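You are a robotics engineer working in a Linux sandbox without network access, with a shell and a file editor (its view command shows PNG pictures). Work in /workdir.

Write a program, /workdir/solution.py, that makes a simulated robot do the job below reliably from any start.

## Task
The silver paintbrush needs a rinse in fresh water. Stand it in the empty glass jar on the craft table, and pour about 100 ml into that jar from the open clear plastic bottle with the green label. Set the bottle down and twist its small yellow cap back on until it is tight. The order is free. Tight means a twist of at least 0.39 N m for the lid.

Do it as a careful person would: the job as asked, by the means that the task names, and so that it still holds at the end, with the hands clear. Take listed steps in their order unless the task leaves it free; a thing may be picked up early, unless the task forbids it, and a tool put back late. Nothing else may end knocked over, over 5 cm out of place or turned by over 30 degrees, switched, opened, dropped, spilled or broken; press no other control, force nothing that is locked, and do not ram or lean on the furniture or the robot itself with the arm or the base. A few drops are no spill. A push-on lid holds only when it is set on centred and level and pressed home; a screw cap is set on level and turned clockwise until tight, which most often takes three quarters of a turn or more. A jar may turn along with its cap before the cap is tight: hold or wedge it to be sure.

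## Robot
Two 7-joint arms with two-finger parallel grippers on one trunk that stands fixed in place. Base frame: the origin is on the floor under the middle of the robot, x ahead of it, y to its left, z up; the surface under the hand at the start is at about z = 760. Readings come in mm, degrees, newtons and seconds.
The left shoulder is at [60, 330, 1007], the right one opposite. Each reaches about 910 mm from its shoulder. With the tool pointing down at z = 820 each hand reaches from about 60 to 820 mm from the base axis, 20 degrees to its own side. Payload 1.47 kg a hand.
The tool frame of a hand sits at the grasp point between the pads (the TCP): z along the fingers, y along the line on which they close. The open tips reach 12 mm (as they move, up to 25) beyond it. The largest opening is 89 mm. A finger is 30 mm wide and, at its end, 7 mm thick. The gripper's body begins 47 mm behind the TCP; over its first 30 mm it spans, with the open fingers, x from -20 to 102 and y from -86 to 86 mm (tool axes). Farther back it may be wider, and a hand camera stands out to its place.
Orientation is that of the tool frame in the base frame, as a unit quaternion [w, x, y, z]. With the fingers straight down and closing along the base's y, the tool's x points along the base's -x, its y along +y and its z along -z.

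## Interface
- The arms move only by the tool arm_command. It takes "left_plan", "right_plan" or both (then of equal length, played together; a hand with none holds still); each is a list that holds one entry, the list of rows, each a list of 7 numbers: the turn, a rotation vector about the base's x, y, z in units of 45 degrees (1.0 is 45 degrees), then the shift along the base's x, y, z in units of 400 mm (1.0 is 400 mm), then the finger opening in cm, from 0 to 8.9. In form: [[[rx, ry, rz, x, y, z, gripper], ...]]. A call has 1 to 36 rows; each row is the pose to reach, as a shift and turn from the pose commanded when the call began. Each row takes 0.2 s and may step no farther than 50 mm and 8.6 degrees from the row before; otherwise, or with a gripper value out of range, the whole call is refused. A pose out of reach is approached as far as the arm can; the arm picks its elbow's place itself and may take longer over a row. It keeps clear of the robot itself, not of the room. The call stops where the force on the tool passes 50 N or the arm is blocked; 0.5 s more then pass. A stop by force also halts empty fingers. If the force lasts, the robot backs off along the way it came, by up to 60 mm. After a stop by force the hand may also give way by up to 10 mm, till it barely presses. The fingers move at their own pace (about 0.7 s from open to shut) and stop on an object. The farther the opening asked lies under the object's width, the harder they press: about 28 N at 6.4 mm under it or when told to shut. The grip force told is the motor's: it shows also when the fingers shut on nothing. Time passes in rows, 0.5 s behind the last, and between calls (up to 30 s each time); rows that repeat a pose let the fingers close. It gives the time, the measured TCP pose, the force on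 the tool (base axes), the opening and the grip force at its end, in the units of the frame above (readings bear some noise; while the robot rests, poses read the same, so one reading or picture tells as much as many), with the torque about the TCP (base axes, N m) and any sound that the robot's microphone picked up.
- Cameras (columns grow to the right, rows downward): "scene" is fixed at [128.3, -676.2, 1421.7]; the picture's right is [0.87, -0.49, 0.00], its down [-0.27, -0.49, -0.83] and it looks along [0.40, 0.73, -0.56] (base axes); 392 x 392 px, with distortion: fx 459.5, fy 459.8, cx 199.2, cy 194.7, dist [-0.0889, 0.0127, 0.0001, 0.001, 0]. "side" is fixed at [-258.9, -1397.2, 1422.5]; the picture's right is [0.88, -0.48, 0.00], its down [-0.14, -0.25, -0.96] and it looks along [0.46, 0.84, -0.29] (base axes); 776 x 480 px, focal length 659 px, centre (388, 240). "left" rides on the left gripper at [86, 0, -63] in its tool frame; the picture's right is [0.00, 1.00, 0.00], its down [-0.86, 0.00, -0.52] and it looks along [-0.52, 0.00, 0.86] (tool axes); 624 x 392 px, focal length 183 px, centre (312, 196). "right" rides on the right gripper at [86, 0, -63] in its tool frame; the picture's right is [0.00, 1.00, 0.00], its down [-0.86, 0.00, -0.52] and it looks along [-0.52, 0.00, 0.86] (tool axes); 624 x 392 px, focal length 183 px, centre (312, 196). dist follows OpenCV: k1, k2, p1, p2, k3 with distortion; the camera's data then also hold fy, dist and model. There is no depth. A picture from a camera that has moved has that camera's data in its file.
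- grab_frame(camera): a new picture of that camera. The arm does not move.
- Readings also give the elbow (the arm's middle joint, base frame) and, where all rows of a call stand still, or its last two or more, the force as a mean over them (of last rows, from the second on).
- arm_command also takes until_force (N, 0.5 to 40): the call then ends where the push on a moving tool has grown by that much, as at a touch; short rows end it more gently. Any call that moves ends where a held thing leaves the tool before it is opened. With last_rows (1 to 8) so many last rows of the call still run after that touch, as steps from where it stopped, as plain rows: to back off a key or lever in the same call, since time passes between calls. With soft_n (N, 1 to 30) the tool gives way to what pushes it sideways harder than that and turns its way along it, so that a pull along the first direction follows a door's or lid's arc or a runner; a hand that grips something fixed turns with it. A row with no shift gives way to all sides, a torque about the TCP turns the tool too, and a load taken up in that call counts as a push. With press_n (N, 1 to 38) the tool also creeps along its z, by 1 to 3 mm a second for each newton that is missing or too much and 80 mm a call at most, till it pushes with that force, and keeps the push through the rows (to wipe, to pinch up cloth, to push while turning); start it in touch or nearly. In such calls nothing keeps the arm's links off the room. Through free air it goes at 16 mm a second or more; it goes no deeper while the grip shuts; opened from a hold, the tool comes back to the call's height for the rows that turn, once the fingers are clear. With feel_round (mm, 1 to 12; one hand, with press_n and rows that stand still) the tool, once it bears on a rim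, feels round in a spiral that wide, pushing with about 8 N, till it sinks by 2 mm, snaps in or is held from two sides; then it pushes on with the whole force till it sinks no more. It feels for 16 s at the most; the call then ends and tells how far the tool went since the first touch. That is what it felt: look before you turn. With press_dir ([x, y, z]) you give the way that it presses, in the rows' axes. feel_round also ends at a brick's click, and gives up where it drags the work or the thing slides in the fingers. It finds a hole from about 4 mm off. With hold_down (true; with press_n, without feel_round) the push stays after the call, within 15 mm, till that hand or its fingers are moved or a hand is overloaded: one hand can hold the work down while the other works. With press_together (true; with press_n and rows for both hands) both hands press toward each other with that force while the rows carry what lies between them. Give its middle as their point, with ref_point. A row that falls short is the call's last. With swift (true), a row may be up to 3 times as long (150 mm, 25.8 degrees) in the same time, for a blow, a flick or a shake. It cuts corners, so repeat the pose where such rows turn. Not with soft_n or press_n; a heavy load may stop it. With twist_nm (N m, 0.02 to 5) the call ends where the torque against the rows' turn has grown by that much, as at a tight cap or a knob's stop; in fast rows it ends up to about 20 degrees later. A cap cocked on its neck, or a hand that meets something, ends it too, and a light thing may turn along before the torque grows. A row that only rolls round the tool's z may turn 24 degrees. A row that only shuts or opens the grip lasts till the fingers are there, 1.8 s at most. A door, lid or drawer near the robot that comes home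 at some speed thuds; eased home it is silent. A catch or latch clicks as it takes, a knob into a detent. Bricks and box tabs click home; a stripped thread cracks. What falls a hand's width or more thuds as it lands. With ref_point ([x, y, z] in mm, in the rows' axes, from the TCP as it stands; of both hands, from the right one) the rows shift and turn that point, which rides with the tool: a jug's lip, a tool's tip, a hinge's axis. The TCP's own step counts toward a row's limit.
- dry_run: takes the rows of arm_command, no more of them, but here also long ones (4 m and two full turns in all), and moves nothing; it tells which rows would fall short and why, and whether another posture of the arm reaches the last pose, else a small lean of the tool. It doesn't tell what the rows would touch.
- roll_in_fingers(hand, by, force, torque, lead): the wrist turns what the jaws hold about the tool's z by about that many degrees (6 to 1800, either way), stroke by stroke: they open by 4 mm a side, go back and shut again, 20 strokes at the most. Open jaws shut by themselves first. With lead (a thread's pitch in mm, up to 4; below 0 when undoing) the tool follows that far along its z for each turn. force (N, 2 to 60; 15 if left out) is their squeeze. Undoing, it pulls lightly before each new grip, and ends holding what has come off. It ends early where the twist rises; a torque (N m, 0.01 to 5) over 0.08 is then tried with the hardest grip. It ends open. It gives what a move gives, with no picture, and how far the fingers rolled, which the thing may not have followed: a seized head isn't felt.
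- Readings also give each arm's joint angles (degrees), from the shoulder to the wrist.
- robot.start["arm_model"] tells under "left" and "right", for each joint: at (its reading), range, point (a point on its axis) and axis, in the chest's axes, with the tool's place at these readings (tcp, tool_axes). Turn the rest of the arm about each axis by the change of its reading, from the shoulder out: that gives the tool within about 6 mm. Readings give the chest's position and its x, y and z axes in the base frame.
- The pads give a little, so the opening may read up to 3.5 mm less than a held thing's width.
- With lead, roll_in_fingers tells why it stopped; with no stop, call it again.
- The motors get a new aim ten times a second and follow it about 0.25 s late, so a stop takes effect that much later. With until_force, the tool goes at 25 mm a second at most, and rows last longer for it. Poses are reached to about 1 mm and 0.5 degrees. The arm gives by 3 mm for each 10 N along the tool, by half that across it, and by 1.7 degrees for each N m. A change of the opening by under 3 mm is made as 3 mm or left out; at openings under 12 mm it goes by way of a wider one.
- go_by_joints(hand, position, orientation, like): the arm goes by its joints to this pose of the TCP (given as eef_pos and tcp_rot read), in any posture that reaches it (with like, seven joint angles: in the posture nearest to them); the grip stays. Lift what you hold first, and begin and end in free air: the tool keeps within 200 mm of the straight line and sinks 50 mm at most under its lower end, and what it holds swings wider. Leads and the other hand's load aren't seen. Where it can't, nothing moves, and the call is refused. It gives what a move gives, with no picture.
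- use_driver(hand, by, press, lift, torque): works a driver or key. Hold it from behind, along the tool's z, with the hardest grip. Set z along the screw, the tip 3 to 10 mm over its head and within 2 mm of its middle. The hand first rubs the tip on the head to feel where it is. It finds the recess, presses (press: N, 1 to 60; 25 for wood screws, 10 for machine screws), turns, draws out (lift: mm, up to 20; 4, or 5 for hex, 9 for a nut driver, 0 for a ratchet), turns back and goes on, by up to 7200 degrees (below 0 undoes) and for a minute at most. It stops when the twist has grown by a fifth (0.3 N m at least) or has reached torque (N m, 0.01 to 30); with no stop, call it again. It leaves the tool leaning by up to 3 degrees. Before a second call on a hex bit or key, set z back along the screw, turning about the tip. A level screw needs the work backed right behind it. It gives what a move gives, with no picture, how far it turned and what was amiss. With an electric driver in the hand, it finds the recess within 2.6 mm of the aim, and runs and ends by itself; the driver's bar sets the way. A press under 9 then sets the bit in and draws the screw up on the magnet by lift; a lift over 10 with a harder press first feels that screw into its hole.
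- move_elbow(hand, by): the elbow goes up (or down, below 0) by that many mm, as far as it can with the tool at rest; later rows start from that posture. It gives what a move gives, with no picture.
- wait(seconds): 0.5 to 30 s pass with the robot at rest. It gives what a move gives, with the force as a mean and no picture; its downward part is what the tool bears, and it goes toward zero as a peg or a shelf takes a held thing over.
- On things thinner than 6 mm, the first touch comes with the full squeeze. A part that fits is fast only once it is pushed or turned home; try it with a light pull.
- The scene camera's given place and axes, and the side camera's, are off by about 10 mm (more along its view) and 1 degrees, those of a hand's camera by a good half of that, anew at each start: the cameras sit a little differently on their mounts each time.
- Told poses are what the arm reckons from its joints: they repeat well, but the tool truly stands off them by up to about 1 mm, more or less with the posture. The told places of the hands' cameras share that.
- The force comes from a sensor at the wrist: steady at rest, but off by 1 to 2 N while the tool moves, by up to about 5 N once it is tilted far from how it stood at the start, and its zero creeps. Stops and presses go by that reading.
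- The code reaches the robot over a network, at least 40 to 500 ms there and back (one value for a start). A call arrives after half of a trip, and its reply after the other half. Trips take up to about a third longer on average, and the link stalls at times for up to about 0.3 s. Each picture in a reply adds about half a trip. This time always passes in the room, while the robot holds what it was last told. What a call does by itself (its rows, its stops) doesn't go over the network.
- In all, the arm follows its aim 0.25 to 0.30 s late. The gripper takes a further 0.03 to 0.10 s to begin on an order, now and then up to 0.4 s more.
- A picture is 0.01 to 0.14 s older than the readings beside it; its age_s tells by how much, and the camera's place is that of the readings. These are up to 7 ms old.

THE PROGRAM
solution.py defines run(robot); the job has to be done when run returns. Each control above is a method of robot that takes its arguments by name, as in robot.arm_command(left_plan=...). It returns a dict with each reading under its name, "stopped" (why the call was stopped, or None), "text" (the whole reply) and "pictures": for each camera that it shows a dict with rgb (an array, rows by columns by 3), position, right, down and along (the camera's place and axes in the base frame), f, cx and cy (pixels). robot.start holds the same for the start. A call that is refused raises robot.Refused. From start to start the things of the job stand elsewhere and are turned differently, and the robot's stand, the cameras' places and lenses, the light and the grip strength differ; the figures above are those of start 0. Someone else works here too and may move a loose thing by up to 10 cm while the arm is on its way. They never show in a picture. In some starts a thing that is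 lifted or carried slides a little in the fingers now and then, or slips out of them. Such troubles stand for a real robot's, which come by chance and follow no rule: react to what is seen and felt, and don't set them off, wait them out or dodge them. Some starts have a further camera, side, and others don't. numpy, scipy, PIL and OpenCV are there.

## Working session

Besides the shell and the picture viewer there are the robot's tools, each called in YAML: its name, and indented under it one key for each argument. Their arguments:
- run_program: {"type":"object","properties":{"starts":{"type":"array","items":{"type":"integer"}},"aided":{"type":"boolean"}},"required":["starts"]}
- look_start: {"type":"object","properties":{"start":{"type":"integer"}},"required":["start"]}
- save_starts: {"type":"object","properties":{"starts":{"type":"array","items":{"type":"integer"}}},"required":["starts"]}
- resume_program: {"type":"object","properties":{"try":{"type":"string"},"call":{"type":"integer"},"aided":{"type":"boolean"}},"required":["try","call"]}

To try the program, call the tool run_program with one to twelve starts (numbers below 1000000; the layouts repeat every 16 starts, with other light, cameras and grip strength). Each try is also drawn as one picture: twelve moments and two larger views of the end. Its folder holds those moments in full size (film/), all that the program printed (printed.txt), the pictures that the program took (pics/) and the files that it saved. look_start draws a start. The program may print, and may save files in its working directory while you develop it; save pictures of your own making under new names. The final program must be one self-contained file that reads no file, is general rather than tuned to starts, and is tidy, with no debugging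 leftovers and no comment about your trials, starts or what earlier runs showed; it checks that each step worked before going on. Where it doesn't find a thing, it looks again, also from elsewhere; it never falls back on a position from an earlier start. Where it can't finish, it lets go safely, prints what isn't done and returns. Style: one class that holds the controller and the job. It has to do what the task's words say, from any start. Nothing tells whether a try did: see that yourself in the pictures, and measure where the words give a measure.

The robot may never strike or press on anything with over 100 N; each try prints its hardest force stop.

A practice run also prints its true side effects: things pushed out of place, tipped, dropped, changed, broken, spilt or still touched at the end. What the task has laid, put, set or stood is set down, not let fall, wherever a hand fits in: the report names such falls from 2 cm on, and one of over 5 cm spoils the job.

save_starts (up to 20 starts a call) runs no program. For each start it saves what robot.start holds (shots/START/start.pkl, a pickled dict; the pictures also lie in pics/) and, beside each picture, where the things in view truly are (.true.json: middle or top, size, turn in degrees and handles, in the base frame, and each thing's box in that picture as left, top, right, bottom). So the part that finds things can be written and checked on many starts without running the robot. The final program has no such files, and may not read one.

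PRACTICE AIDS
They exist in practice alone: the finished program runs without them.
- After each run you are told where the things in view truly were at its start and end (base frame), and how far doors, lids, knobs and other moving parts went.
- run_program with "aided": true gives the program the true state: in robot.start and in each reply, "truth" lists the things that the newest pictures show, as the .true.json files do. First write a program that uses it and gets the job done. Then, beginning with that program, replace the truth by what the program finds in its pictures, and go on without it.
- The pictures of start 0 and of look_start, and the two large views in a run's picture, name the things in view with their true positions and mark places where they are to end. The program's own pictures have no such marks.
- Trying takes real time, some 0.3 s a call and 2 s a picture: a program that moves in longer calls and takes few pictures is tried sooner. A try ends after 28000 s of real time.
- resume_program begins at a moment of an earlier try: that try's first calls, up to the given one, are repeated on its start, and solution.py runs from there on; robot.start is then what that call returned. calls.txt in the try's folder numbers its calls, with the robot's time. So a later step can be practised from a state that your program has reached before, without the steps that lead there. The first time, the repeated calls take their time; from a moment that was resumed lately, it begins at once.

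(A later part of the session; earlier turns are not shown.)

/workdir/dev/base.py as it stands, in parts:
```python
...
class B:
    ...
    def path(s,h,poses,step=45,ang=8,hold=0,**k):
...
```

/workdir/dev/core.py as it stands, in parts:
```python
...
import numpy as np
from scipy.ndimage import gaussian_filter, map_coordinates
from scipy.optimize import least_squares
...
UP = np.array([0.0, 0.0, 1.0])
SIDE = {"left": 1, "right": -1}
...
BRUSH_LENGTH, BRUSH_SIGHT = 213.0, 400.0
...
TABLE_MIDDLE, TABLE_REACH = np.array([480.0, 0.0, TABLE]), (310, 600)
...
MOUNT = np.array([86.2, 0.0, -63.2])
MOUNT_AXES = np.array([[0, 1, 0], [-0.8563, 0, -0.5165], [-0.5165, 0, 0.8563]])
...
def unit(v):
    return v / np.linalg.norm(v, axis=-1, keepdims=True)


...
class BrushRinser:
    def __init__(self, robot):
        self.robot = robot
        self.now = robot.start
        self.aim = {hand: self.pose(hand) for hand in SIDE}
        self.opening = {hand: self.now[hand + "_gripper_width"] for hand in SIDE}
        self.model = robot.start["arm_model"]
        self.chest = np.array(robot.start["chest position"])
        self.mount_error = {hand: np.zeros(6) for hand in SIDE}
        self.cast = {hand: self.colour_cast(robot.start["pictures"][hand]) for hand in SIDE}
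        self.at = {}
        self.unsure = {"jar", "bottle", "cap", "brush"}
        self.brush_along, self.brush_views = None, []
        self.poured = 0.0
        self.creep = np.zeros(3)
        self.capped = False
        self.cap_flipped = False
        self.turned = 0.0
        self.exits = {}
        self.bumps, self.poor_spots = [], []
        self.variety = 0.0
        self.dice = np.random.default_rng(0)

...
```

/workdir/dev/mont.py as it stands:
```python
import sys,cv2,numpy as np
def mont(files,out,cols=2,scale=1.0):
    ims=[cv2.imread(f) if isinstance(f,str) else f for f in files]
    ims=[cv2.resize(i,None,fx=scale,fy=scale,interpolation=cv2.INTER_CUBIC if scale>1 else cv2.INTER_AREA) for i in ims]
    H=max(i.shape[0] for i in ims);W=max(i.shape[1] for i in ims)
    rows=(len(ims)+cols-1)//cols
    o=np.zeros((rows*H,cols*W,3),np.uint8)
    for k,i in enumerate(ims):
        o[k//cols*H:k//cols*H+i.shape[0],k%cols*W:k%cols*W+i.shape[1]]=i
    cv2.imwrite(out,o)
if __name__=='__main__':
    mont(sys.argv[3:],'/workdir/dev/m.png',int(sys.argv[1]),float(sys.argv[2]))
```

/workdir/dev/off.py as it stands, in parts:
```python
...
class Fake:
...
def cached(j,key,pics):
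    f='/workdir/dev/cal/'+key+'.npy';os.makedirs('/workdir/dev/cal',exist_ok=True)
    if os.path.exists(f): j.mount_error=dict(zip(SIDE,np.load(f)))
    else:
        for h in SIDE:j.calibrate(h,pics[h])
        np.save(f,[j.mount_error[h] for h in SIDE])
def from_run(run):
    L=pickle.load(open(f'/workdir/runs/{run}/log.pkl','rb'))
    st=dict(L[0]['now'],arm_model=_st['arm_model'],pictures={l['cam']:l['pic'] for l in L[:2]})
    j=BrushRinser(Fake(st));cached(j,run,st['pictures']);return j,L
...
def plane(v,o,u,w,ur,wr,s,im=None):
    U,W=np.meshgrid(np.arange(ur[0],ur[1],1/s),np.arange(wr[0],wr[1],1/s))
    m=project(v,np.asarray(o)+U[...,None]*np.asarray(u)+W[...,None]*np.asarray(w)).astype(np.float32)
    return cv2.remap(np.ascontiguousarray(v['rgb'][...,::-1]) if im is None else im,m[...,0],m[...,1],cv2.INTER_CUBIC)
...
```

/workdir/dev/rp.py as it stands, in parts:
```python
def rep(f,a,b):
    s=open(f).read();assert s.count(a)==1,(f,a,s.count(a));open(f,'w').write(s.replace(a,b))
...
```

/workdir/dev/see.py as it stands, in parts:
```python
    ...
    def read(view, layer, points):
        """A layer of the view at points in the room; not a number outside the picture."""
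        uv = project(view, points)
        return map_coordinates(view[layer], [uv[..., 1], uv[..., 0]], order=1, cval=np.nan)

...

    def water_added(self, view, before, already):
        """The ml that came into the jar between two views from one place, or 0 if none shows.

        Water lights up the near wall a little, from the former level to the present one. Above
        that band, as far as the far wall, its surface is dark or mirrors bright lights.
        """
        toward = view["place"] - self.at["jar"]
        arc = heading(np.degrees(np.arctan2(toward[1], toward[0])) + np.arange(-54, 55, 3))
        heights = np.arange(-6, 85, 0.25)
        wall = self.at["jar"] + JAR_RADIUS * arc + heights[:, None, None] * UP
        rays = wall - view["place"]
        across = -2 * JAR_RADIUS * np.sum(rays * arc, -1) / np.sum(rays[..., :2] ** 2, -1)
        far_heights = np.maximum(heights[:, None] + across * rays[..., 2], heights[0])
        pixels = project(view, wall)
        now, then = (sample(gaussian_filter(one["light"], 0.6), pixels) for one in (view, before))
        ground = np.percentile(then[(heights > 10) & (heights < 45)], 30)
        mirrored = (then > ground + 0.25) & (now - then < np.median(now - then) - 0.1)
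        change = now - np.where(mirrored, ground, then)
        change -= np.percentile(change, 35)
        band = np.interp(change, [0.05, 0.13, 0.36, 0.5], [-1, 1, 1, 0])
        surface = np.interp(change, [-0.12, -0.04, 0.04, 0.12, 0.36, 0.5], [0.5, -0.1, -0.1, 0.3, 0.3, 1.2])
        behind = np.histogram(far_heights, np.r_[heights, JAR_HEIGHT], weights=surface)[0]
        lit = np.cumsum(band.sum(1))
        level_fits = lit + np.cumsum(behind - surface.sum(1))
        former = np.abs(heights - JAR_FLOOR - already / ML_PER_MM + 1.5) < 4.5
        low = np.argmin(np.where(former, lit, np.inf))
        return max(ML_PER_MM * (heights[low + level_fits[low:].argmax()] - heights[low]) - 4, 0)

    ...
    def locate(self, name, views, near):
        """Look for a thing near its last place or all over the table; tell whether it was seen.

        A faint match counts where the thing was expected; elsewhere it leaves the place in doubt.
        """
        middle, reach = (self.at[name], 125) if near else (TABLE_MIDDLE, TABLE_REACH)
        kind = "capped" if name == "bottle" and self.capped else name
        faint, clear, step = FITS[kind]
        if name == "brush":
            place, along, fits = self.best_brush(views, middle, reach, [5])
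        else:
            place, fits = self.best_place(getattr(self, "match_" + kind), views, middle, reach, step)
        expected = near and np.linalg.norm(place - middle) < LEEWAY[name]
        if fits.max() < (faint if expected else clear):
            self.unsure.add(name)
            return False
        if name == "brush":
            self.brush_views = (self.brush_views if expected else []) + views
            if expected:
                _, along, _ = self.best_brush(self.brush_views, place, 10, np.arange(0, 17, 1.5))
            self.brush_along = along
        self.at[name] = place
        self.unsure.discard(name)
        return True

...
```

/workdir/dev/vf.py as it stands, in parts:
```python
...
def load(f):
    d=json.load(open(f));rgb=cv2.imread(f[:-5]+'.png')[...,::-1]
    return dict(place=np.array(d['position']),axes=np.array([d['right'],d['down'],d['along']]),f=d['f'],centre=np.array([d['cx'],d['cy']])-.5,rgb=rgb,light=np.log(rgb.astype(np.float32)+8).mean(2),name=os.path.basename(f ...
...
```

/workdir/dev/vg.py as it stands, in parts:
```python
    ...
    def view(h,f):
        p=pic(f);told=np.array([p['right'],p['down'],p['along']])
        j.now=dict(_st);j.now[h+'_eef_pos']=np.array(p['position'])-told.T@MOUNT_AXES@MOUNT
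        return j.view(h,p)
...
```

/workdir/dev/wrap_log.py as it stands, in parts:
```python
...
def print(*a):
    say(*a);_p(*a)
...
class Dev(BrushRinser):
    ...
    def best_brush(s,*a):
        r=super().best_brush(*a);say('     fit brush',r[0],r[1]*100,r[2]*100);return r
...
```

View /workdir/dev/m.png

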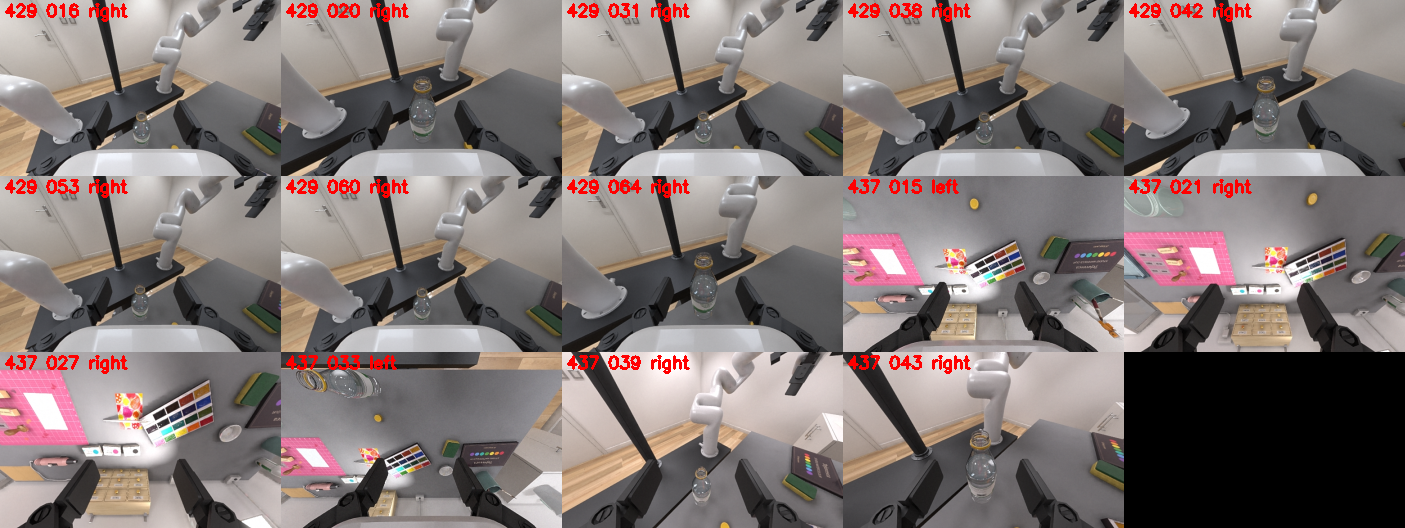

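run_program:
  starts: [439,440,441,442,443,444,445,446,447,448,449,450]

```text
start 439: the program ran to its end; ended at 578 s after 267 calls; force stops 0; side effects: round brush was dropped, not set down; picture: runs/040_start439/film.png
truly, at the start (base frame, mm): round paintbrush middle [676.0, -2.0, 777.0], turned 90.0 degrees; rinse jar top [350.0, -198.0, 765.0], turned 133.0 degrees; water bottle middle [424.0, -17.0, 866.0], turned 94.0 degrees; rinsing jar middle [350.0, -198.0, 810.0], turned 133.0 degrees; lid middle [400.0, 120.0, 766.0], turned -90.0 degrees; ochre paint pan middle [567.0, 278.0, 773.0], turned -60.0 degrees; rust paint pan middle [594.0, 230.0, 774.0], turned -60.0 degrees; sepia paint pan middle [621.0, 183.0, 774.0], turned -60.0 degrees; black paint pan middle [648.0, 135.0, 774.0], turned -60.0 degrees; cobalt paint pan middle [604.0, 299.0, 773.0], turned -60.0 degrees; violet paint pan middle [631.0, 251.0, 774.0], turned -60.0 degrees
truly, at the end (base frame, mm): round paintbrush middle [282.0, -266.0, 853.0], turned 140.0 degrees; rinse jar top [300.0, -284.0, 765.0], turned 135.0 degrees; water bottle middle [421.0, -22.0, 866.0], turned 105.0 degrees; rinsing jar middle [300.0, -284.0, 810.0], turned 135.0 degrees; lid middle [421.0, -22.0, 970.0], turned 15.0 degrees

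start 440: the program ran to its end; ended at 388 s after 196 calls; force stops 0; side effects: none; picture: runs/040_start440/film.png
truly, at the start (base frame, mm): round paintbrush middle [626.0, 48.0, 777.0], turned 90.0 degrees; rinse jar top [359.0, -322.0, 765.0], turned 80.0 degrees; water bottle middle [396.0, 290.0, 866.0], turned -25.0 degrees; rinsing jar middle [359.0, -322.0, 810.0], turned 80.0 degrees; lid middle [350.0, 170.0, 766.0], turned -90.0 degrees
truly, at the end (base frame, mm): round paintbrush middle [353.0, -303.0, 852.0], turned -81.0 degrees; rinse jar top [359.0, -326.0, 765.0], turned 80.0 degrees; water bottle middle [396.0, 291.0, 866.0], turned -24.0 degrees; rinsing jar middle [359.0, -326.0, 810.0], turned 80.0 degrees; lid middle [396.0, 291.0, 970.0], turned 3.0 degrees; happy birthday stamp middle [525.0, -420.0, 774.0], turned -86.0 degrees; sponge middle [515.0, 520.0, 776.0]; ochre paint pan middle [517.0, 328.0, 773.0], turned -60.0 degrees
truly, parts that move: stamp press lid turns from 0 (shut) to 178 (open) degrees: -0.2 at the start, -0.2 to -0.2 on the way, -0.2 at the end

start 441: the program ran to its end; ended at 384 s after 212 calls; force stops 0; side effects: none; picture: runs/040_start441/film.png
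truly, at the start (base frame, mm): round paintbrush middle [626.0, 48.0, 777.0], turned 90.0 degrees; rinse jar top [257.0, -64.0, 765.0], turned -158.0 degrees; water bottle middle [555.0, -40.0, 866.0], turned 97.0 degrees; rinsing jar middle [257.0, -64.0, 810.0], turned -158.0 degrees; lid middle [350.0, 170.0, 766.0], turned -90.0 degrees; sepia paint pan middle [571.0, 233.0, 774.0], turned -60.0 degrees; rust paint pan middle [544.0, 280.0, 774.0], turned -60.0 degrees; black paint pan middle [598.0, 185.0, 774.0], turned -60.0 degrees; ochre paint pan middle [517.0, 328.0, 773.0], turned -60.0 degrees; balloon card middle [596.0, 62.0, 760.0], turned -90.0 degrees; white paint pan middle [626.0, 137.0, 774.0], turned -60.0 degrees; navy paint pan middle [608.0, 253.0, 774.0], turned -60.0 degrees; violet paint pan middle [581.0, 301.0, 774.0], turned -60.0 degrees; indigo paint pan middle [635.0, 206.0, 774.0], turned -60.0 degrees; cobalt paint pan middle [554.0, 349.0, 773.0], turned -60.0 degrees; watercolour box middle [623.0, 262.0, 770.0], turned -60.0 degrees
truly, at the end (base frame, mm): round paintbrush middle [238.0, -78.0, 852.0], turned 40.0 degrees; rinse jar top [257.0, -64.0, 765.0], turned -158.0 degrees; water bottle middle [555.0, -50.0, 866.0], turned 105.0 degrees; rinsing jar middle [257.0, -64.0, 810.0], turned -158.0 degrees; happy birthday stamp middle [525.0, -420.0, 774.0], turned -86.0 degrees; sponge middle [515.0, 520.0, 776.0]; ochre paint pan middle [517.0, 328.0, 773.0], turned -60.0 degrees

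start 442: the program ran to its end; ended at 410 s after 190 calls; force stops 0; side effects: none; picture: runs/040_start442/film.png
truly, at the start (base frame, mm): round paintbrush middle [626.0, 48.0, 777.0], turned 90.0 degrees; rinse jar top [367.0, -314.0, 765.0], turned 159.0 degrees; water bottle middle [241.0, -31.0, 866.0], turned 141.0 degrees; rinsing jar middle [367.0, -314.0, 810.0], turned 159.0 degrees; lid middle [350.0, 170.0, 766.0], turned -90.0 degrees; blank card middle [595.0, -285.0, 762.0], turned -92.0 degrees; happy birthday stamp middle [525.0, -420.0, 774.0], turned -86.0 degrees
truly, at the end (base frame, mm): round paintbrush middle [349.0, -324.0, 852.0], turned 20.0 degrees; rinse jar top [370.0, -313.0, 765.0], turned 159.0 degrees; water bottle middle [241.0, -31.0, 866.0], turned 149.0 degrees; rinsing jar middle [370.0, -313.0, 810.0], turned 159.0 degrees; happy birthday stamp middle [525.0, -420.0, 774.0], turned -86.0 degrees; lid middle [241.0, -31.0, 970.0], turned 9.0 degrees; sponge middle [515.0, 520.0, 776.0]; ochre paint pan middle [517.0, 328.0, 773.0], turned -60.0 degrees

start 443: the program ran to its end; ended at 407 s after 196 calls; force stops 0; side effects: none; picture: runs/040_start443/film.png
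truly, at the start (base frame, mm): round paintbrush middle [676.0, -2.0, 777.0], turned 90.0 degrees; rinse jar top [321.0, 46.0, 765.0], turned -3.0 degrees; water bottle middle [550.0, -83.0, 866.0], turned 16.0 degrees; rinsing jar middle [321.0, 46.0, 810.0], turned -3.0 degrees; lid middle [400.0, 120.0, 766.0], turned -90.0 degrees
truly, at the end (base frame, mm): round paintbrush middle [342.0, 37.0, 852.0], turned 160.0 degrees; rinse jar top [321.0, 46.0, 765.0], turned -3.0 degrees; water bottle middle [551.0, -82.0, 866.0], turned 15.0 degrees; rinsing jar middle [321.0, 46.0, 810.0], turned -3.0 degrees

start 444: the program ran to its end; ended at 386 s after 201 calls; force stops 0; side effects: none; picture: runs/040_start444/film.png
truly, at the start (base frame, mm): round paintbrush middle [676.0, 49.0, 777.0], turned 90.0 degrees; rinse jar top [430.0, -322.0, 765.0], turned 2.0 degrees; water bottle middle [521.0, -70.0, 866.0], turned 153.0 degrees; rinsing jar middle [430.0, -322.0, 810.0], turned 2.0 degrees; lid middle [400.0, 170.0, 766.0], turned -90.0 degrees
truly, at the end (base frame, mm): round paintbrush middle [435.0, -300.0, 851.0], turned -100.0 degrees; rinse jar top [430.0, -323.0, 765.0], turned 2.0 degrees; water bottle middle [520.0, -70.0, 866.0], turned 153.0 degrees; rinsing jar middle [430.0, -323.0, 810.0], turned 2.0 degrees; lid middle [520.0, -70.0, 970.0], turned 5.0 degrees
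truly, parts that move: stamp press lid turns from 0 (shut) to 178 (open) degrees: -0.2 at the start, -0.2 to -0.2 on the way, -0.2 at the end

start 445: the program ran to its end; ended at 373 s after 194 calls; force stops 0; side effects: none; picture: runs/040_start445/film.png
truly, at the start (base frame, mm): round paintbrush middle [676.0, -52.0, 777.0], turned 90.0 degrees; rinse jar top [334.0, -322.0, 765.0], turned -14.0 degrees; water bottle middle [298.0, -31.0, 866.0], turned 85.0 degrees; rinsing jar middle [334.0, -322.0, 810.0], turned -14.0 degrees; lid middle [400.0, 70.0, 766.0], turned -90.0 degrees; rust paint pan middle [594.0, 180.0, 774.0], turned -60.0 degrees; ochre paint pan middle [567.0, 228.0, 773.0], turned -60.0 degrees; sepia paint pan middle [621.0, 133.0, 774.0], turned -60.0 degrees; black paint pan middle [648.0, 85.0, 774.0], turned -60.0 degrees; violet paint pan middle [631.0, 201.0, 774.0], turned -60.0 degrees; cobalt paint pan middle [604.0, 249.0, 773.0], turned -60.0 degrees
truly, at the end (base frame, mm): round paintbrush middle [312.0, -329.0, 852.0], turned 19.0 degrees; rinse jar top [334.0, -322.0, 765.0], turned -13.0 degrees; water bottle middle [298.0, -32.0, 866.0], turned 77.0 degrees; rinsing jar middle [334.0, -322.0, 810.0], turned -13.0 degrees; lid middle [298.0, -32.0, 970.0], turned 7.0 degrees

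start 446: the program ran to its end; ended at 613 s after 255 calls; force stops 0; side effects: none; picture: runs/040_start446/film.png
truly, at the start (base frame, mm): round paintbrush middle [626.0, -51.0, 777.0], turned 90.0 degrees; rinse jar top [320.0, -340.0, 765.0], turned -84.0 degrees; water bottle middle [328.0, 3.0, 866.0], turned -76.0 degrees; rinsing jar middle [320.0, -340.0, 810.0], turned -84.0 degrees; lid middle [350.0, 70.0, 766.0], turned -90.0 degrees; rust paint pan middle [544.0, 180.0, 774.0], turned -60.0 degrees; sepia paint pan middle [571.0, 133.0, 774.0], turned -60.0 degrees; ochre paint pan middle [517.0, 228.0, 773.0], turned -60.0 degrees; black paint pan middle [598.0, 85.0, 774.0], turned -60.0 degrees; violet paint pan middle [581.0, 201.0, 774.0], turned -60.0 degrees; navy paint pan middle [608.0, 154.0, 774.0], turned -60.0 degrees; cobalt paint pan middle [554.0, 249.0, 773.0], turned -60.0 degrees
truly, at the end (base frame, mm): round paintbrush middle [299.0, -427.0, 852.0], turned 20.0 degrees; rinse jar top [320.0, -419.0, 765.0], turned -79.0 degrees; water bottle middle [315.0, 22.0, 866.0], turned -75.0 degrees; rinsing jar middle [320.0, -419.0, 810.0], turned -79.0 degrees; sponge middle [515.0, 420.0, 776.0]; lid middle [315.0, 22.0, 970.0], turned 7.0 degrees; happy birthday stamp middle [525.0, -520.0, 774.0], turned -86.0 degrees

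start 447: the program ran to its end; ended at 499 s after 224 calls; force stops 0; side effects: none; picture: runs/040_start447/film.png
truly, at the start (base frame, mm): round paintbrush middle [626.0, 49.0, 777.0], turned 90.0 degrees; rinse jar top [327.0, 72.0, 765.0], turned -132.0 degrees; water bottle middle [540.0, -38.0, 866.0], turned 27.0 degrees; rinsing jar middle [327.0, 72.0, 810.0], turned -132.0 degrees; lid middle [350.0, 170.0, 766.0], turned -90.0 degrees
truly, at the end (base frame, mm): round paintbrush middle [308.0, 59.0, 852.0], turned 40.0 degrees; rinse jar top [327.0, 72.0, 765.0], turned -132.0 degrees; water bottle middle [540.0, -17.0, 866.0], turned 14.0 degrees; rinsing jar middle [327.0, 72.0, 810.0], turned -132.0 degrees; happy birthday stamp middle [525.0, -420.0, 774.0], turned -86.0 degrees; sponge middle [515.0, 520.0, 776.0]; ochre paint pan middle [517.0, 328.0, 773.0], turned -60.0 degrees

start 448: the program ran to its end; ended at 370 s after 195 calls; force stops 0; side effects: none; picture: runs/040_start448/film.png
truly, at the start (base frame, mm): round paintbrush middle [626.0, -52.0, 777.0], turned 90.0 degrees; rinse jar top [324.0, -156.0, 765.0], turned -31.0 degrees; water bottle middle [421.0, -47.0, 866.0], turned -77.0 degrees; rinsing jar middle [324.0, -156.0, 810.0], turned -31.0 degrees; lid middle [350.0, 70.0, 766.0], turned -90.0 degrees; ochre paint pan middle [517.0, 228.0, 773.0], turned -60.0 degrees; rust paint pan middle [544.0, 180.0, 774.0], turned -60.0 degrees; sepia paint pan middle [571.0, 133.0, 774.0], turned -60.0 degrees; cobalt paint pan middle [554.0, 249.0, 773.0], turned -60.0 degrees; violet paint pan middle [581.0, 201.0, 774.0], turned -60.0 degrees; black paint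 pan middle [598.0, 85.0, 774.0], turned -60.0 degrees; navy paint pan middle [608.0, 153.0, 774.0], turned -60.0 degrees; watercolour box middle [623.0, 162.0, 770.0], turned -60.0 degrees; olive paint pan middle [590.0, 270.0, 773.0], turned -60.0 degrees; pine paint pan middle [617.0, 222.0, 774.0], turned -60.0 degrees; indigo paint pan middle [635.0, 106.0, 774.0], turned -60.0 degrees
truly, at the end (base frame, mm): round paintbrush middle [341.0, -172.0, 852.0], turned 140.0 degrees; rinse jar top [324.0, -156.0, 765.0], turned -31.0 degrees; water bottle middle [421.0, -48.0, 866.0], turned -77.0 degrees; rinsing jar middle [324.0, -156.0, 810.0], turned -31.0 degrees; lid middle [421.0, -48.0, 970.0], turned 8.0 degrees; sponge middle [515.0, 420.0, 776.0]; happy birthday stamp middle [525.0, -520.0, 774.0], turned -86.0 degrees

start 449: the program ran to its end; ended at 367 s after 196 calls; force stops 0; side effects: none; picture: runs/040_start449/film.png
truly, at the start (base frame, mm): round paintbrush middle [676.0, -2.0, 777.0], turned 90.0 degrees; rinse jar top [341.0, -227.0, 765.0], turned -159.0 degrees; water bottle middle [497.0, -54.0, 866.0], turned -122.0 degrees; rinsing jar middle [341.0, -227.0, 810.0], turned -159.0 degrees; lid middle [400.0, 120.0, 766.0], turned -90.0 degrees
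truly, at the end (base frame, mm): round paintbrush middle [323.0, -235.0, 852.0], turned 17.0 degrees; rinse jar top [345.0, -226.0, 765.0], turned -159.0 degrees; water bottle middle [496.0, -55.0, 866.0], turned -122.0 degrees; rinsing jar middle [345.0, -226.0, 810.0], turned -159.0 degrees; lid middle [496.0, -55.0, 970.0], turned 1.0 degrees

start 450: the program ran to its end; ended at 361 s after 192 calls; force stops 0; side effects: none; picture: runs/040_start450/film.png
truly, at the start (base frame, mm): round paintbrush middle [626.0, -2.0, 777.0], turned 90.0 degrees; rinse jar top [322.0, -28.0, 765.0], turned 83.0 degrees; water bottle middle [332.0, 218.0, 866.0], turned -143.0 degrees; rinsing jar middle [322.0, -28.0, 810.0], turned 83.0 degrees; balloon card middle [596.0, 12.0, 760.0], turned -90.0 degrees; white paint pan middle [626.0, 87.0, 774.0], turned -60.0 degrees; black paint pan middle [598.0, 135.0, 774.0], turned -60.0 degrees; lid middle [350.0, 120.0, 766.0], turned -90.0 degrees; purple paint pan middle [662.0, 108.0, 774.0], turned -60.0 degrees; blank card middle [595.0, -335.0, 762.0], turned -92.0 degrees; sepia paint pan middle [571.0, 183.0, 774.0], turned -60.0 degrees; indigo paint pan middle [635.0, 156.0, 774.0], turned -60.0 degrees; berry ink pad lid middle [788.0, -95.0, 773.0], turned -95.0 degrees
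truly, at the end (base frame, mm): round paintbrush middle [344.0, -36.0, 851.0], turned 162.0 degrees; rinse jar top [322.0, -28.0, 765.0], turned 83.0 degrees; water bottle middle [332.0, 218.0, 866.0], turned -143.0 degrees; rinsing jar middle [322.0, -28.0, 810.0], turned 83.0 degrees; lid middle [332.0, 218.0, 970.0], turned 7.0 degrees; sponge middle [515.0, 470.0, 776.0]; happy birthday stamp middle [525.0, -470.0, 774.0], turned -86.0 degrees
```

View /workdir/runs/040_start439/film.png

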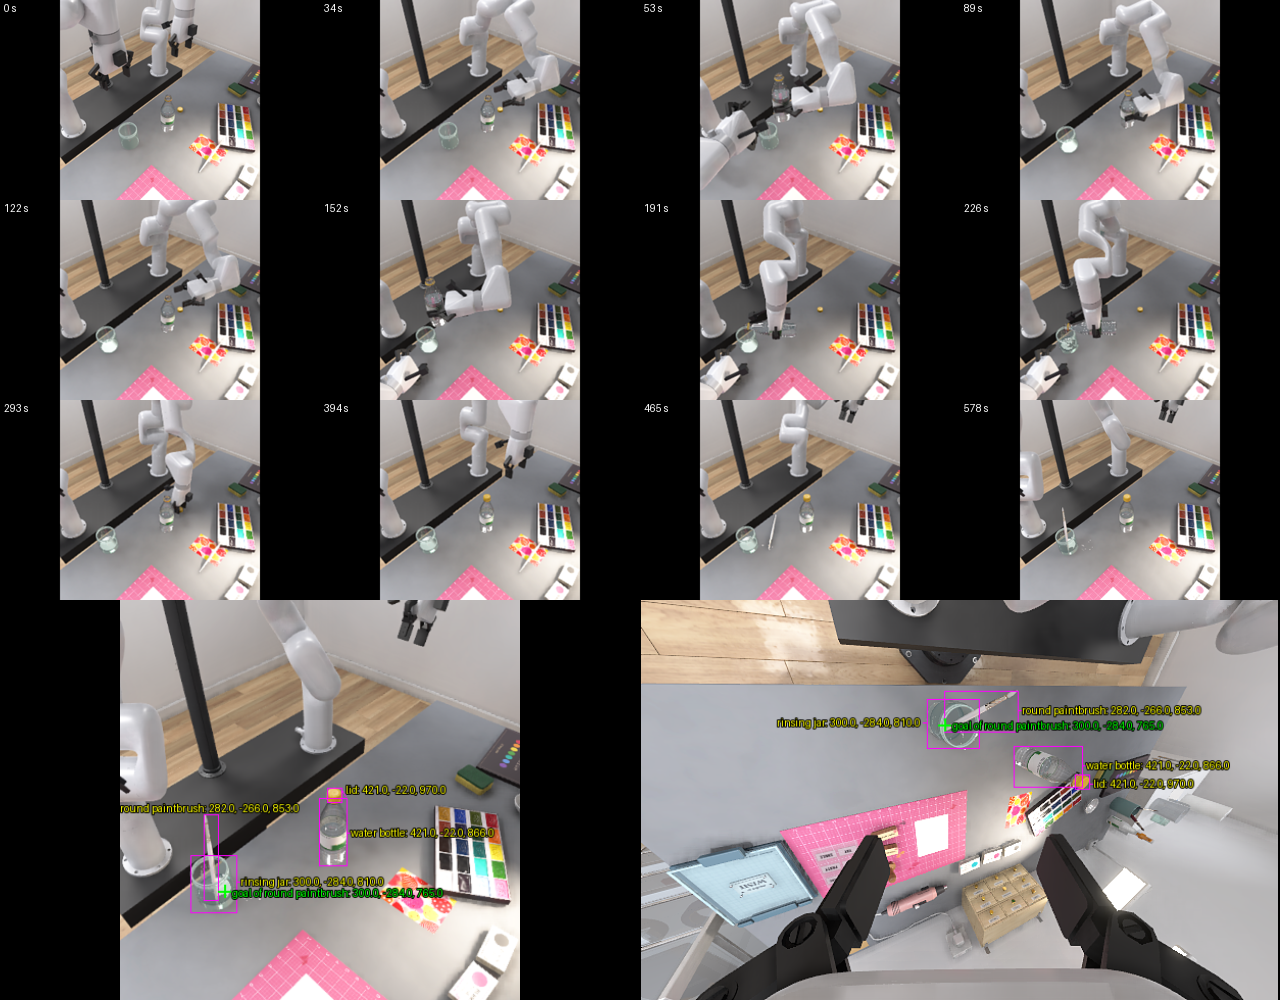

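```bash
cd /workdir/dev; for r in ../runs/040_*; do echo -n "$(basename $r | cut -c10-) [$(cat $r/printed.txt | tr '\n' ' ' | cut -c1-200)] $(grep -c roll_in $r/calls.txt) $(grep -c ' wait' $r/calls.txt); "; done; echo; awk '/roll_in/{f=1} f' ../runs/040_start439/calls.txt | awk '{printf "%s:%s:%s ", $1,$2,substr($4,1,2)}'; python - <<'E'
import glob,os,cv2
from mont import mont
ims=[]
r=[int(l.split()[0]) for l in open('/workdir/runs/040_start439/calls.txt') if 'roll_in' in l][0]
for f in sorted(glob.glob(f'/workdir/runs/040_start439/pics/*.png')):
    k,h=os.path.basename(f)[:-4].split('_')
    if h in('left','right') and int(k)>r:
        im=cv2.resize(cv2.imread(f),None,fx=.66,fy=.66,interpolation=cv2.INTER_AREA);cv2.putText(im,f'{k} {h}',(4,16),0,0.55,(0,0,255),2);ims.append(im)
mont(ims,'m.png',4,1)
E
```

```text
439 [] 1 1; 440 [] 1 1; 441 [] 1 1; 442 [] 1 1; 443 [] 1 1; 444 [] 1 1; 445 [] 1 1; 446 [] 1 1; 447 [] 1 1; 448 [] 1 1; 449 [] 1 1; 450 [] 1 1; 
190:373.2:ro 191:374.7:ar 192:377.4:ar 193:380.1:go 194:380.4:dr 195:381.8:ar 196:383.1:ar 197:387.1:ar 198:389.3:go 199:389.5:dr 200:390.7:ar 201:393.7:go 202:393.9:dr 203:394.2:gr 204:397.4:go 205:397.6:dr 206:416.2:go 207:416.4:dr 208:416.7:gr 209:419.9:ar 210:430.0:ar 211:433.1:ar 212:433.4:gr 213:439.8:ar 214:441.2:ar 215:442.6:ar 216:443.9:ar 217:446.2:ar 218:449.7:ar 219:450.9:ar 220:453.3:ar 221:456.5:go 222:456.7:dr 223:458.5:ar 224:461.5:go 225:461.8:dr 226:462.0:gr 227:465.2:go 228:465.4:dr 229:469.5:go 230:469.7:dr 231:470.0:gr 232:472.4:go 233:472.6:dr 234:494.5:go 235:494.7:dr 236:495.0:gr 237:499.2:ar 238:505.9:ar 239:511.9:ar 240:512.1:gr 241:520.3:ar 242:521.7:ar 243:523.0:ar 244:524.6:ar 245:526.4:ar 246:532.8:ar 247:538.6:go 248:538.8:dr 249:539.1:gr 250:547.6:ar 251:547.8:gr 252:549.9:ar 253:550.1:gr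 254:551.3:ar 255:558.3:ar 256:558.5:gr 257:559.9:ar 258:563.1:ar 259:566.2:go 260:566.5:dr 261:568.0:ar 262:568.3:gr 263:569.4:ar 264:572.2:ar 265:576.9:go 266:577.1:dr 267:578.1:ar 
```

View /workdir/dev/m.png

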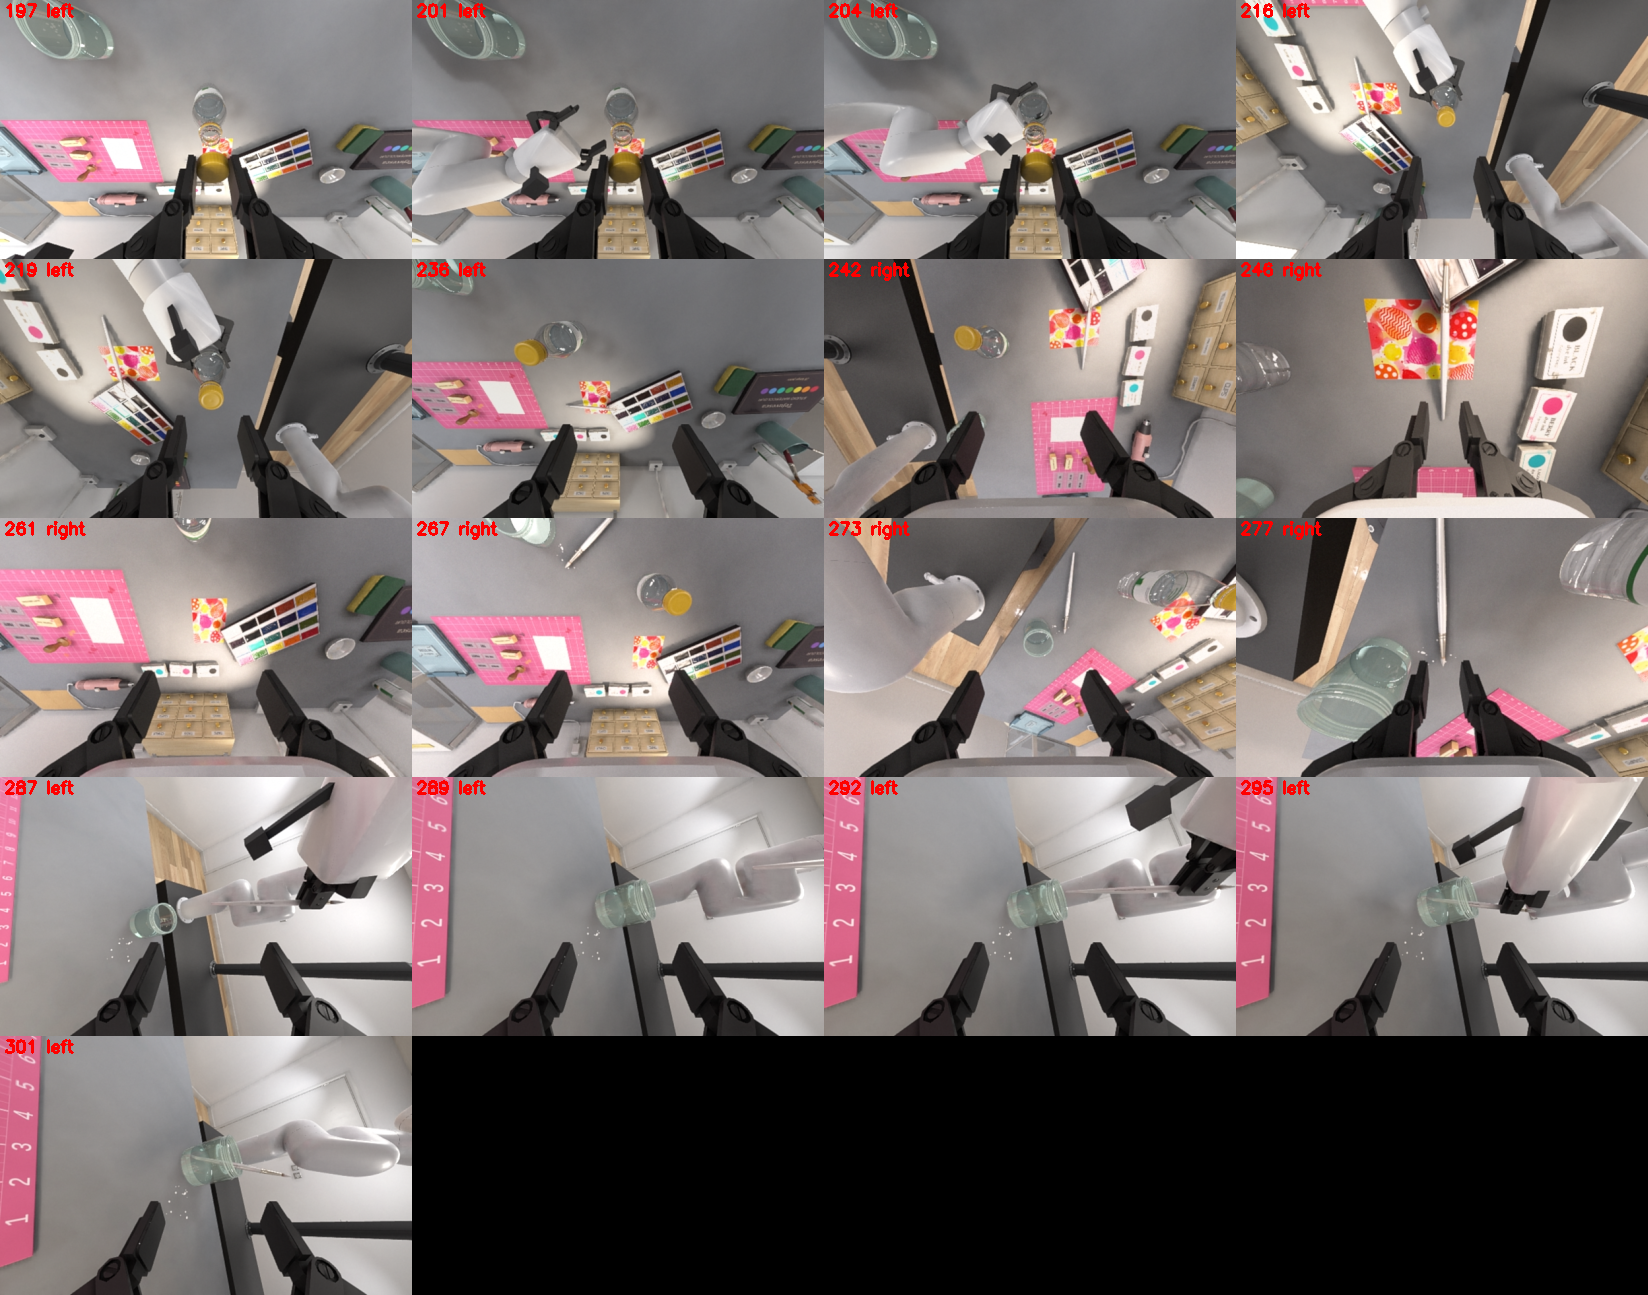

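```bash
cd /workdir/dev; cat > fv.py <<'E'
import sys,glob,json,os,numpy as np,cv2
from off import *
from off import _st
def pic(f):
    d=json.load(open(f));d['rgb']=np.ascontiguousarray(cv2.imread(f[:-5]+'.png')[...,::-1]);return d
def job(run):
    P={h:pic(f'/workdir/runs/{run}/pics/000_{h}.json') for h in SIDE}
    j=BrushRinser(Fake(dict(_st,pictures=P)));cached(j,run,P);return j
def fview(j,run,name):
    h=name.split('_')[1];p=pic(f'/workdir/runs/{run}/pics/{name}.json');told=np.array([p['right'],p['down'],p['along']])
    j.now=dict(_st);j.now[h+'_eef_pos']=np.array(p['position'])-told.T@MOUNT_AXES@MOUNT
    v=j.view(h,p);v['rgb']=p['rgb'];return v
E
python - <<'E'
from fv import *
run='040_start439';j=job(run);ims=[]
v=fview(j,run,'267_right');p,a,f=j.best_brush([v],TABLE_MIDDLE,TABLE_REACH,[5]);print('survey',p,a,f)
for n in ('267_right','273_right','277_right'):
    v=fview(j,run,n)
    for m in (p,p+213*a*[1,1,0]):
        for pit in ([5],[1]):print(n,pit,*j.best_brush([v],m,40,pit))
    q,b,_=j.best_brush([v],p,40,[1]);b=unit(b*[1,1,0])
    ims.append(plane(v,q+2*UP,b,np.cross(b,UP),(-25,240),(-20,20),4))
for n in ('242_right','246_right'):
    v=fview(j,run,n);q,b,f=j.best_brush([v],np.array([676,-105,760.]),40,[5]);print(n,q,b,f);b=unit(unit(b*[1,1,0])+0.14*UP)
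    ims.append(plane(v,q,b,unit(np.cross(b,UP)),(-25,240),(-20,20),4))
cv2.imwrite('m.png',np.vstack(ims))
E
```

```text
survey [ 377.94 -236.09  762.  ] [-0.57  0.81  0.09] [0.96]
267_right [5] [ 378.13 -236.29  762.  ] [-0.58  0.81  0.09] [0.96]
267_right [1] [ 377.42 -233.84  762.  ] [-0.6   0.8   0.02] [0.96]
267_right [5] [268.08 -74.37 762.  ] [-0.41  0.91  0.09] [0.]
267_right [1] [268.08 -74.37 762.  ] [-0.42  0.91  0.02] [0.]
273_right [5] [ 381.21 -237.46  762.  ] [-0.64  0.76  0.09] [0.91]
273_right [1] [ 381.21 -237.46  762.  ] [-0.63  0.78  0.02] [0.91]
273_right [5] [255.6  -71.37 762.  ] [ 0.56 -0.83  0.09] [0.76]
273_right [1] [250.35 -71.12 762.  ] [ 0.64 -0.77  0.02] [0.76]
277_right [5] [ 380.87 -238.21  762.  ] [-0.6   0.79  0.09] [0.95]
277_right [1] [ 380.69 -236.22  762.  ] [-0.62  0.79  0.02] [0.95]
277_right [5] [270.55 -93.37 762.  ] [ 0.6  -0.79  0.09] [0.62]
277_right [1] [271.65 -94.21 762.  ] [ 0.61 -0.8   0.02] [0.65]
242_right [ 676.25 -113.58  762.  ] [0.03 1.   0.09] [0.98]
246_right [ 676.44 -112.5   762.  ] [0.01 1.   0.09] [0.97]
```

View /workdir/dev/m.png

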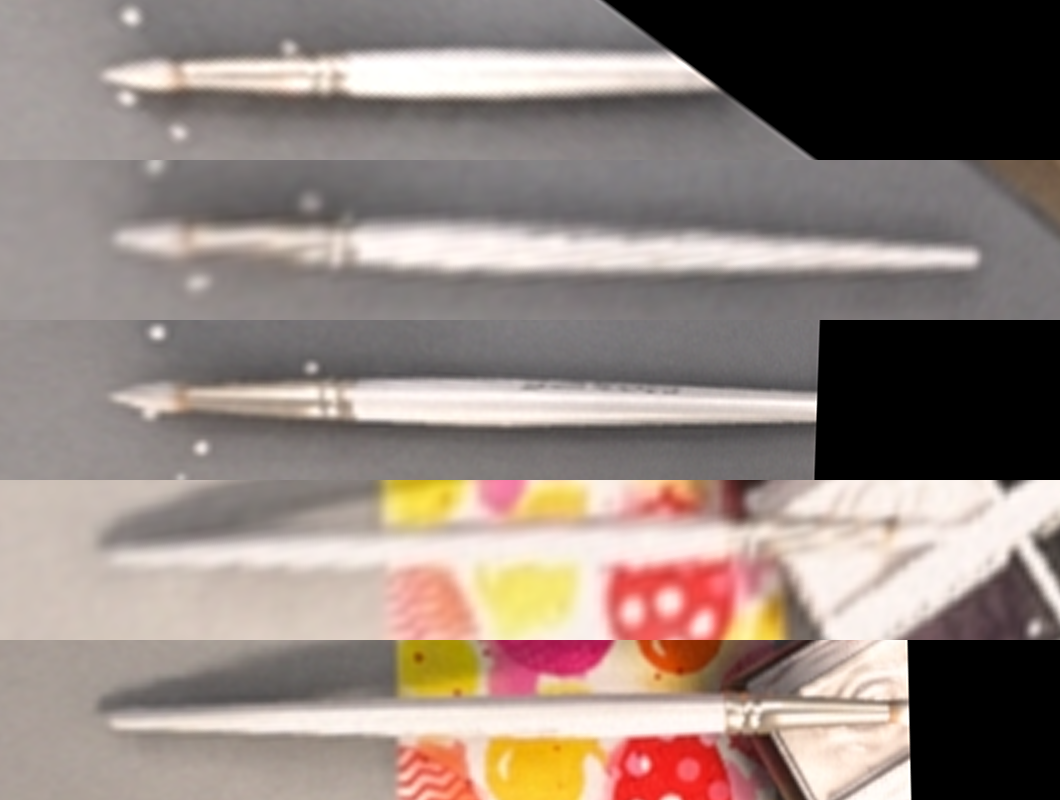

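```bash
cd /workdir/dev; cat > be.py <<'E'
from fv import *
import re,pickle
def strip(j,v,p,a):
    side=unit(np.cross(a,v['place']-p));s=np.arange(0,90,1.);k=np.arange(-6,6.1,1.)
    P=p+s[:,None,None]*a+k[:,None]*side
    return np.stack([j.read(v,l,P) for l in('white','yellow','light')]),np.linalg.norm(v['place']-p-40*a)
S=[]
for run in RUNS:
    if run[:3]<'025' or run[:3]=='037' or run in('025_start108','026_start131'):continue
    j,L=from_run(run);t=open(f'/workdir/runs/{run}/out.txt').read()
    for i,tag,e,d,s in re.findall(r'LOOK (\d+) \w+ (survey|confirm|withdraw)<\w+\n(?:\d+ go_[^\n]*\n)?\s+fit brush \[([^\]]*)\] \[([^\]]*)\] \[([^\]]*)\]',t):
        e=np.array(e.split(),float);d=unit(np.array(d.split(),float))
        if float(s)>=75 and abs(d[0])<.2 and d[1]>0 and 610<e[0]<695 and e[1]<-20:
            S.append((run,int(i),tag,0,*strip(j,V(j,L[int(i)]),e,d)))
run='040_start439';j=job(run)
for n in ('267_right','273_right','277_right'):
    v=fview(j,run,n);p,a,f=j.best_brush([v],np.array([378,-236,760.]),40,[5]);S.append((run,n,'bristle',1,*strip(j,v,p,a)))
pickle.dump(S,open('be.pkl','wb'));print(len(S))
E
python be.py; cat > bf.py <<'E'
import pickle,numpy as np
from scipy.ndimage import grey_closing,gaussian_filter1d
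S=pickle.load(open('be.pkl','rb'))
for name,f in (('max1',lambda w:w[:,5:8].max(1)),('max2',lambda w:w[:,4:9].max(1)),('max4',lambda w:w[:,2:11].max(1)),('mean2',lambda w:w[:,4:9].mean(1))):
    R=[]
    for run,i,tag,y,X,d in S:
        p=np.nan_to_num(f(X[0]));dip=grey_closing(p,15)-p
        a,b=dip[10:28].max(),dip[44:66].max()
        R.append((y,d<230,a,b,min(a,b),dip[10:66].mean()))
    R=np.array(R);print(name)
    for c in(0,1):print('  handle close' if c else '  handle far  ',[np.percentile(R[(R[:,0]==0)&(R[:,1]==c),k],[50,95,100]).round(3).tolist() for k in(2,3,4,5)])
    print('  bristle',R[R[:,0]==1,1:].round(3).tolist())
E
python bf.py
```

```text
213
max1
  handle far   [[0.018, 0.075, 0.175], [0.011, 0.029, 0.099], [0.009, 0.023, 0.035], [0.005, 0.011, 0.026]]
  handle close [[0.002, 0.014, 0.017], [0.005, 0.012, 0.016], [0.001, 0.009, 0.012], [0.001, 0.003, 0.003]]
  bristle [[0.0, 0.174, 0.258, 0.174, 0.045], [0.0, 0.145, 0.071, 0.071, 0.022], [1.0, 0.296, 0.208, 0.208, 0.044]]
max2
  handle far   [[0.02, 0.075, 0.175], [0.011, 0.029, 0.106], [0.009, 0.025, 0.035], [0.005, 0.012, 0.026]]
  handle close [[0.002, 0.016, 0.018], [0.005, 0.016, 0.024], [0.001, 0.01, 0.013], [0.001, 0.003, 0.004]]
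  bristle [[0.0, 0.223, 0.146, 0.146, 0.035], [0.0, 0.145, 0.071, 0.071, 0.022], [1.0, 0.278, 0.208, 0.208, 0.042]]
max4
  handle far   [[0.02, 0.075, 0.175], [0.011, 0.029, 0.113], [0.009, 0.025, 0.035], [0.005, 0.012, 0.026]]
  handle close [[0.002, 0.016, 0.018], [0.005, 0.016, 0.024], [0.001, 0.01, 0.013], [0.001, 0.003, 0.004]]
  bristle [[0.0, 0.223, 0.065, 0.065, 0.026], [0.0, 0.145, 0.071, 0.071, 0.022], [1.0, 0.278, 0.208, 0.208, 0.042]]
mean2
  handle far   [[0.008, 0.038, 0.082], [0.012, 0.031, 0.094], [0.006, 0.02, 0.038], [0.003, 0.009, 0.015]]
  handle close [[0.0, 0.008, 0.024], [0.003, 0.011, 0.017], [0.0, 0.005, 0.009], [0.0, 0.002, 0.003]]
  bristle [[0.0, 0.167, 0.196, 0.167, 0.032], [0.0, 0.086, 0.052, 0.052, 0.012], [1.0, 0.171, 0.212, 0.171, 0.03]]
```

```bash
cd /workdir/dev; mkdir -p bak40; cp core.py cam.py see.py job.py bak40/; cp ../solution.py bak40/solution.py; python - <<'E'
from rp import *
rep('core.py','from scipy.ndimage import gaussian_filter, map_coordinates','from scipy.ndimage import gaussian_filter, grey_closing, map_coordinates')
rep('core.py','self.brush_along, self.brush_views = None, []','self.brush_along, self.brush_views, self.bristles = None, [], None')
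rep('see.py','''    def water_added(self''','''    def shows_bristles(self, view, end, along):
        """The handle's end is smooth, while two dark rings cross the ferrule behind the bristles."""
        sideways = unit(np.cross(along, view["place"] - end))
        line = end + np.arange(90)[:, None] * along
        white = np.nan_to_num(np.max([self.read(view, "white", line + k * sideways) for k in (-1, 0, 1)], 0))
        dips = grey_closing(white, 15) - white
        return min(dips[10:28].max(), dips[44:66].max()) > 0.055

    def handle_end(self, views, end, along, expected):
        """The handle's end and the brush's direction from there, given a match of either end."""
        known = self.bristles is not None and np.linalg.norm(end - self.bristles) < 30
        self.bristles = end if self.shows_bristles(views[-1], end, along) else None
        self.brush_views = (self.brush_views if expected else []) + views
        if known or self.bristles is not None:
            level = unit(along * [1, 1, 0])
            return end + BRUSH_LENGTH * level, -level
        if expected:
            _, along, _ = self.best_brush(self.brush_views, end, 10, np.arange(0, 17, 1.5))
        return end, along

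    def water_added(self''')
rep('see.py','''            self.brush_views = (self.brush_views if expected else []) + views
            if expected:
                _, along, _ = self.best_brush(self.brush_views, place, 10, np.arange(0, 17, 1.5))
            self.brush_along = along
''','''            place, self.brush_along = self.handle_end(views, place, along, expected)
''')
E
awk 'length>110' core.py see.py; diff wrap_log.py wrap_res.py | cut -c1-220; python - <<'E'
from fv import *
run='040_start439';j=job(run)
for n,near in(('236_left',False),('242_right',True),('246_right',True),('261_right',False),('267_right',False),('273_right',True)):
    print(n,j.locate('brush',[fview(j,run,n)],near),j.at['brush'],j.brush_along,j.bristles)
print(np.load('cal/'+run+'.npy').tolist(),{h:c.tolist() for h,c in j.cast.items()})
E
```

```text
57,58c57,59
<     def weigh(s,*a):
<         r=super().weigh(*a);print('load',round(r));return r
---
>     def dose(s,hand,watcher,pose_at):
>         w=lambda:s.call('wait',seconds=8)[hand+'_wrist_force'][2]
>         a=w();b=w();p=s.poured;super().dose(hand,watcher,pose_at);w();c=w();v=s.look(watcher);print('weighed',round(102*(c-b)),'drift',round(102*(b-a)),'seen',round(s.poured-p))
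67c68,69
<     j=Dev(robot)
---
>     robot.start["pictures"]={h:robot.grab_frame(camera=h)["pictures"][h] for h in SIDE}
>     j=Dev(robot);j.poured=100
236_left True [678.88 -88.4  762.  ] [0.06 0.99 0.09] None
242_right True [ 676.25 -113.58  762.  ] [-0.02  0.99  0.16] None
246_right True [ 676.44 -112.5   762.  ] [0.   0.99 0.13] None
261_right False [ 676.44 -112.5   762.  ] [0.   0.99 0.13] None
267_right True [255.16 -62.04 762.  ] [ 0.58 -0.82 -0.  ] [ 377.94 -236.09  762.  ]
273_right True [255.6  -71.37 762.  ] [ 0.53 -0.8   0.28] None
[[4.61533800687825, -6.111887868921118, 4.313648782085393, -0.18352387515295912, 0.12594574864106076, 0.00717084692957018], [-3.991607115625395, -2.566414980846354, -0.22184291125770403, 0.45205527656000505, -0.23338849138218326, -0.39544680785562353]] {'left': [0.016350269317626953, -0.004429340362548828, -0.011385440826416016], 'right': [0.03039407730102539, -0.011754035949707031, -0.01840972900390625]}
```

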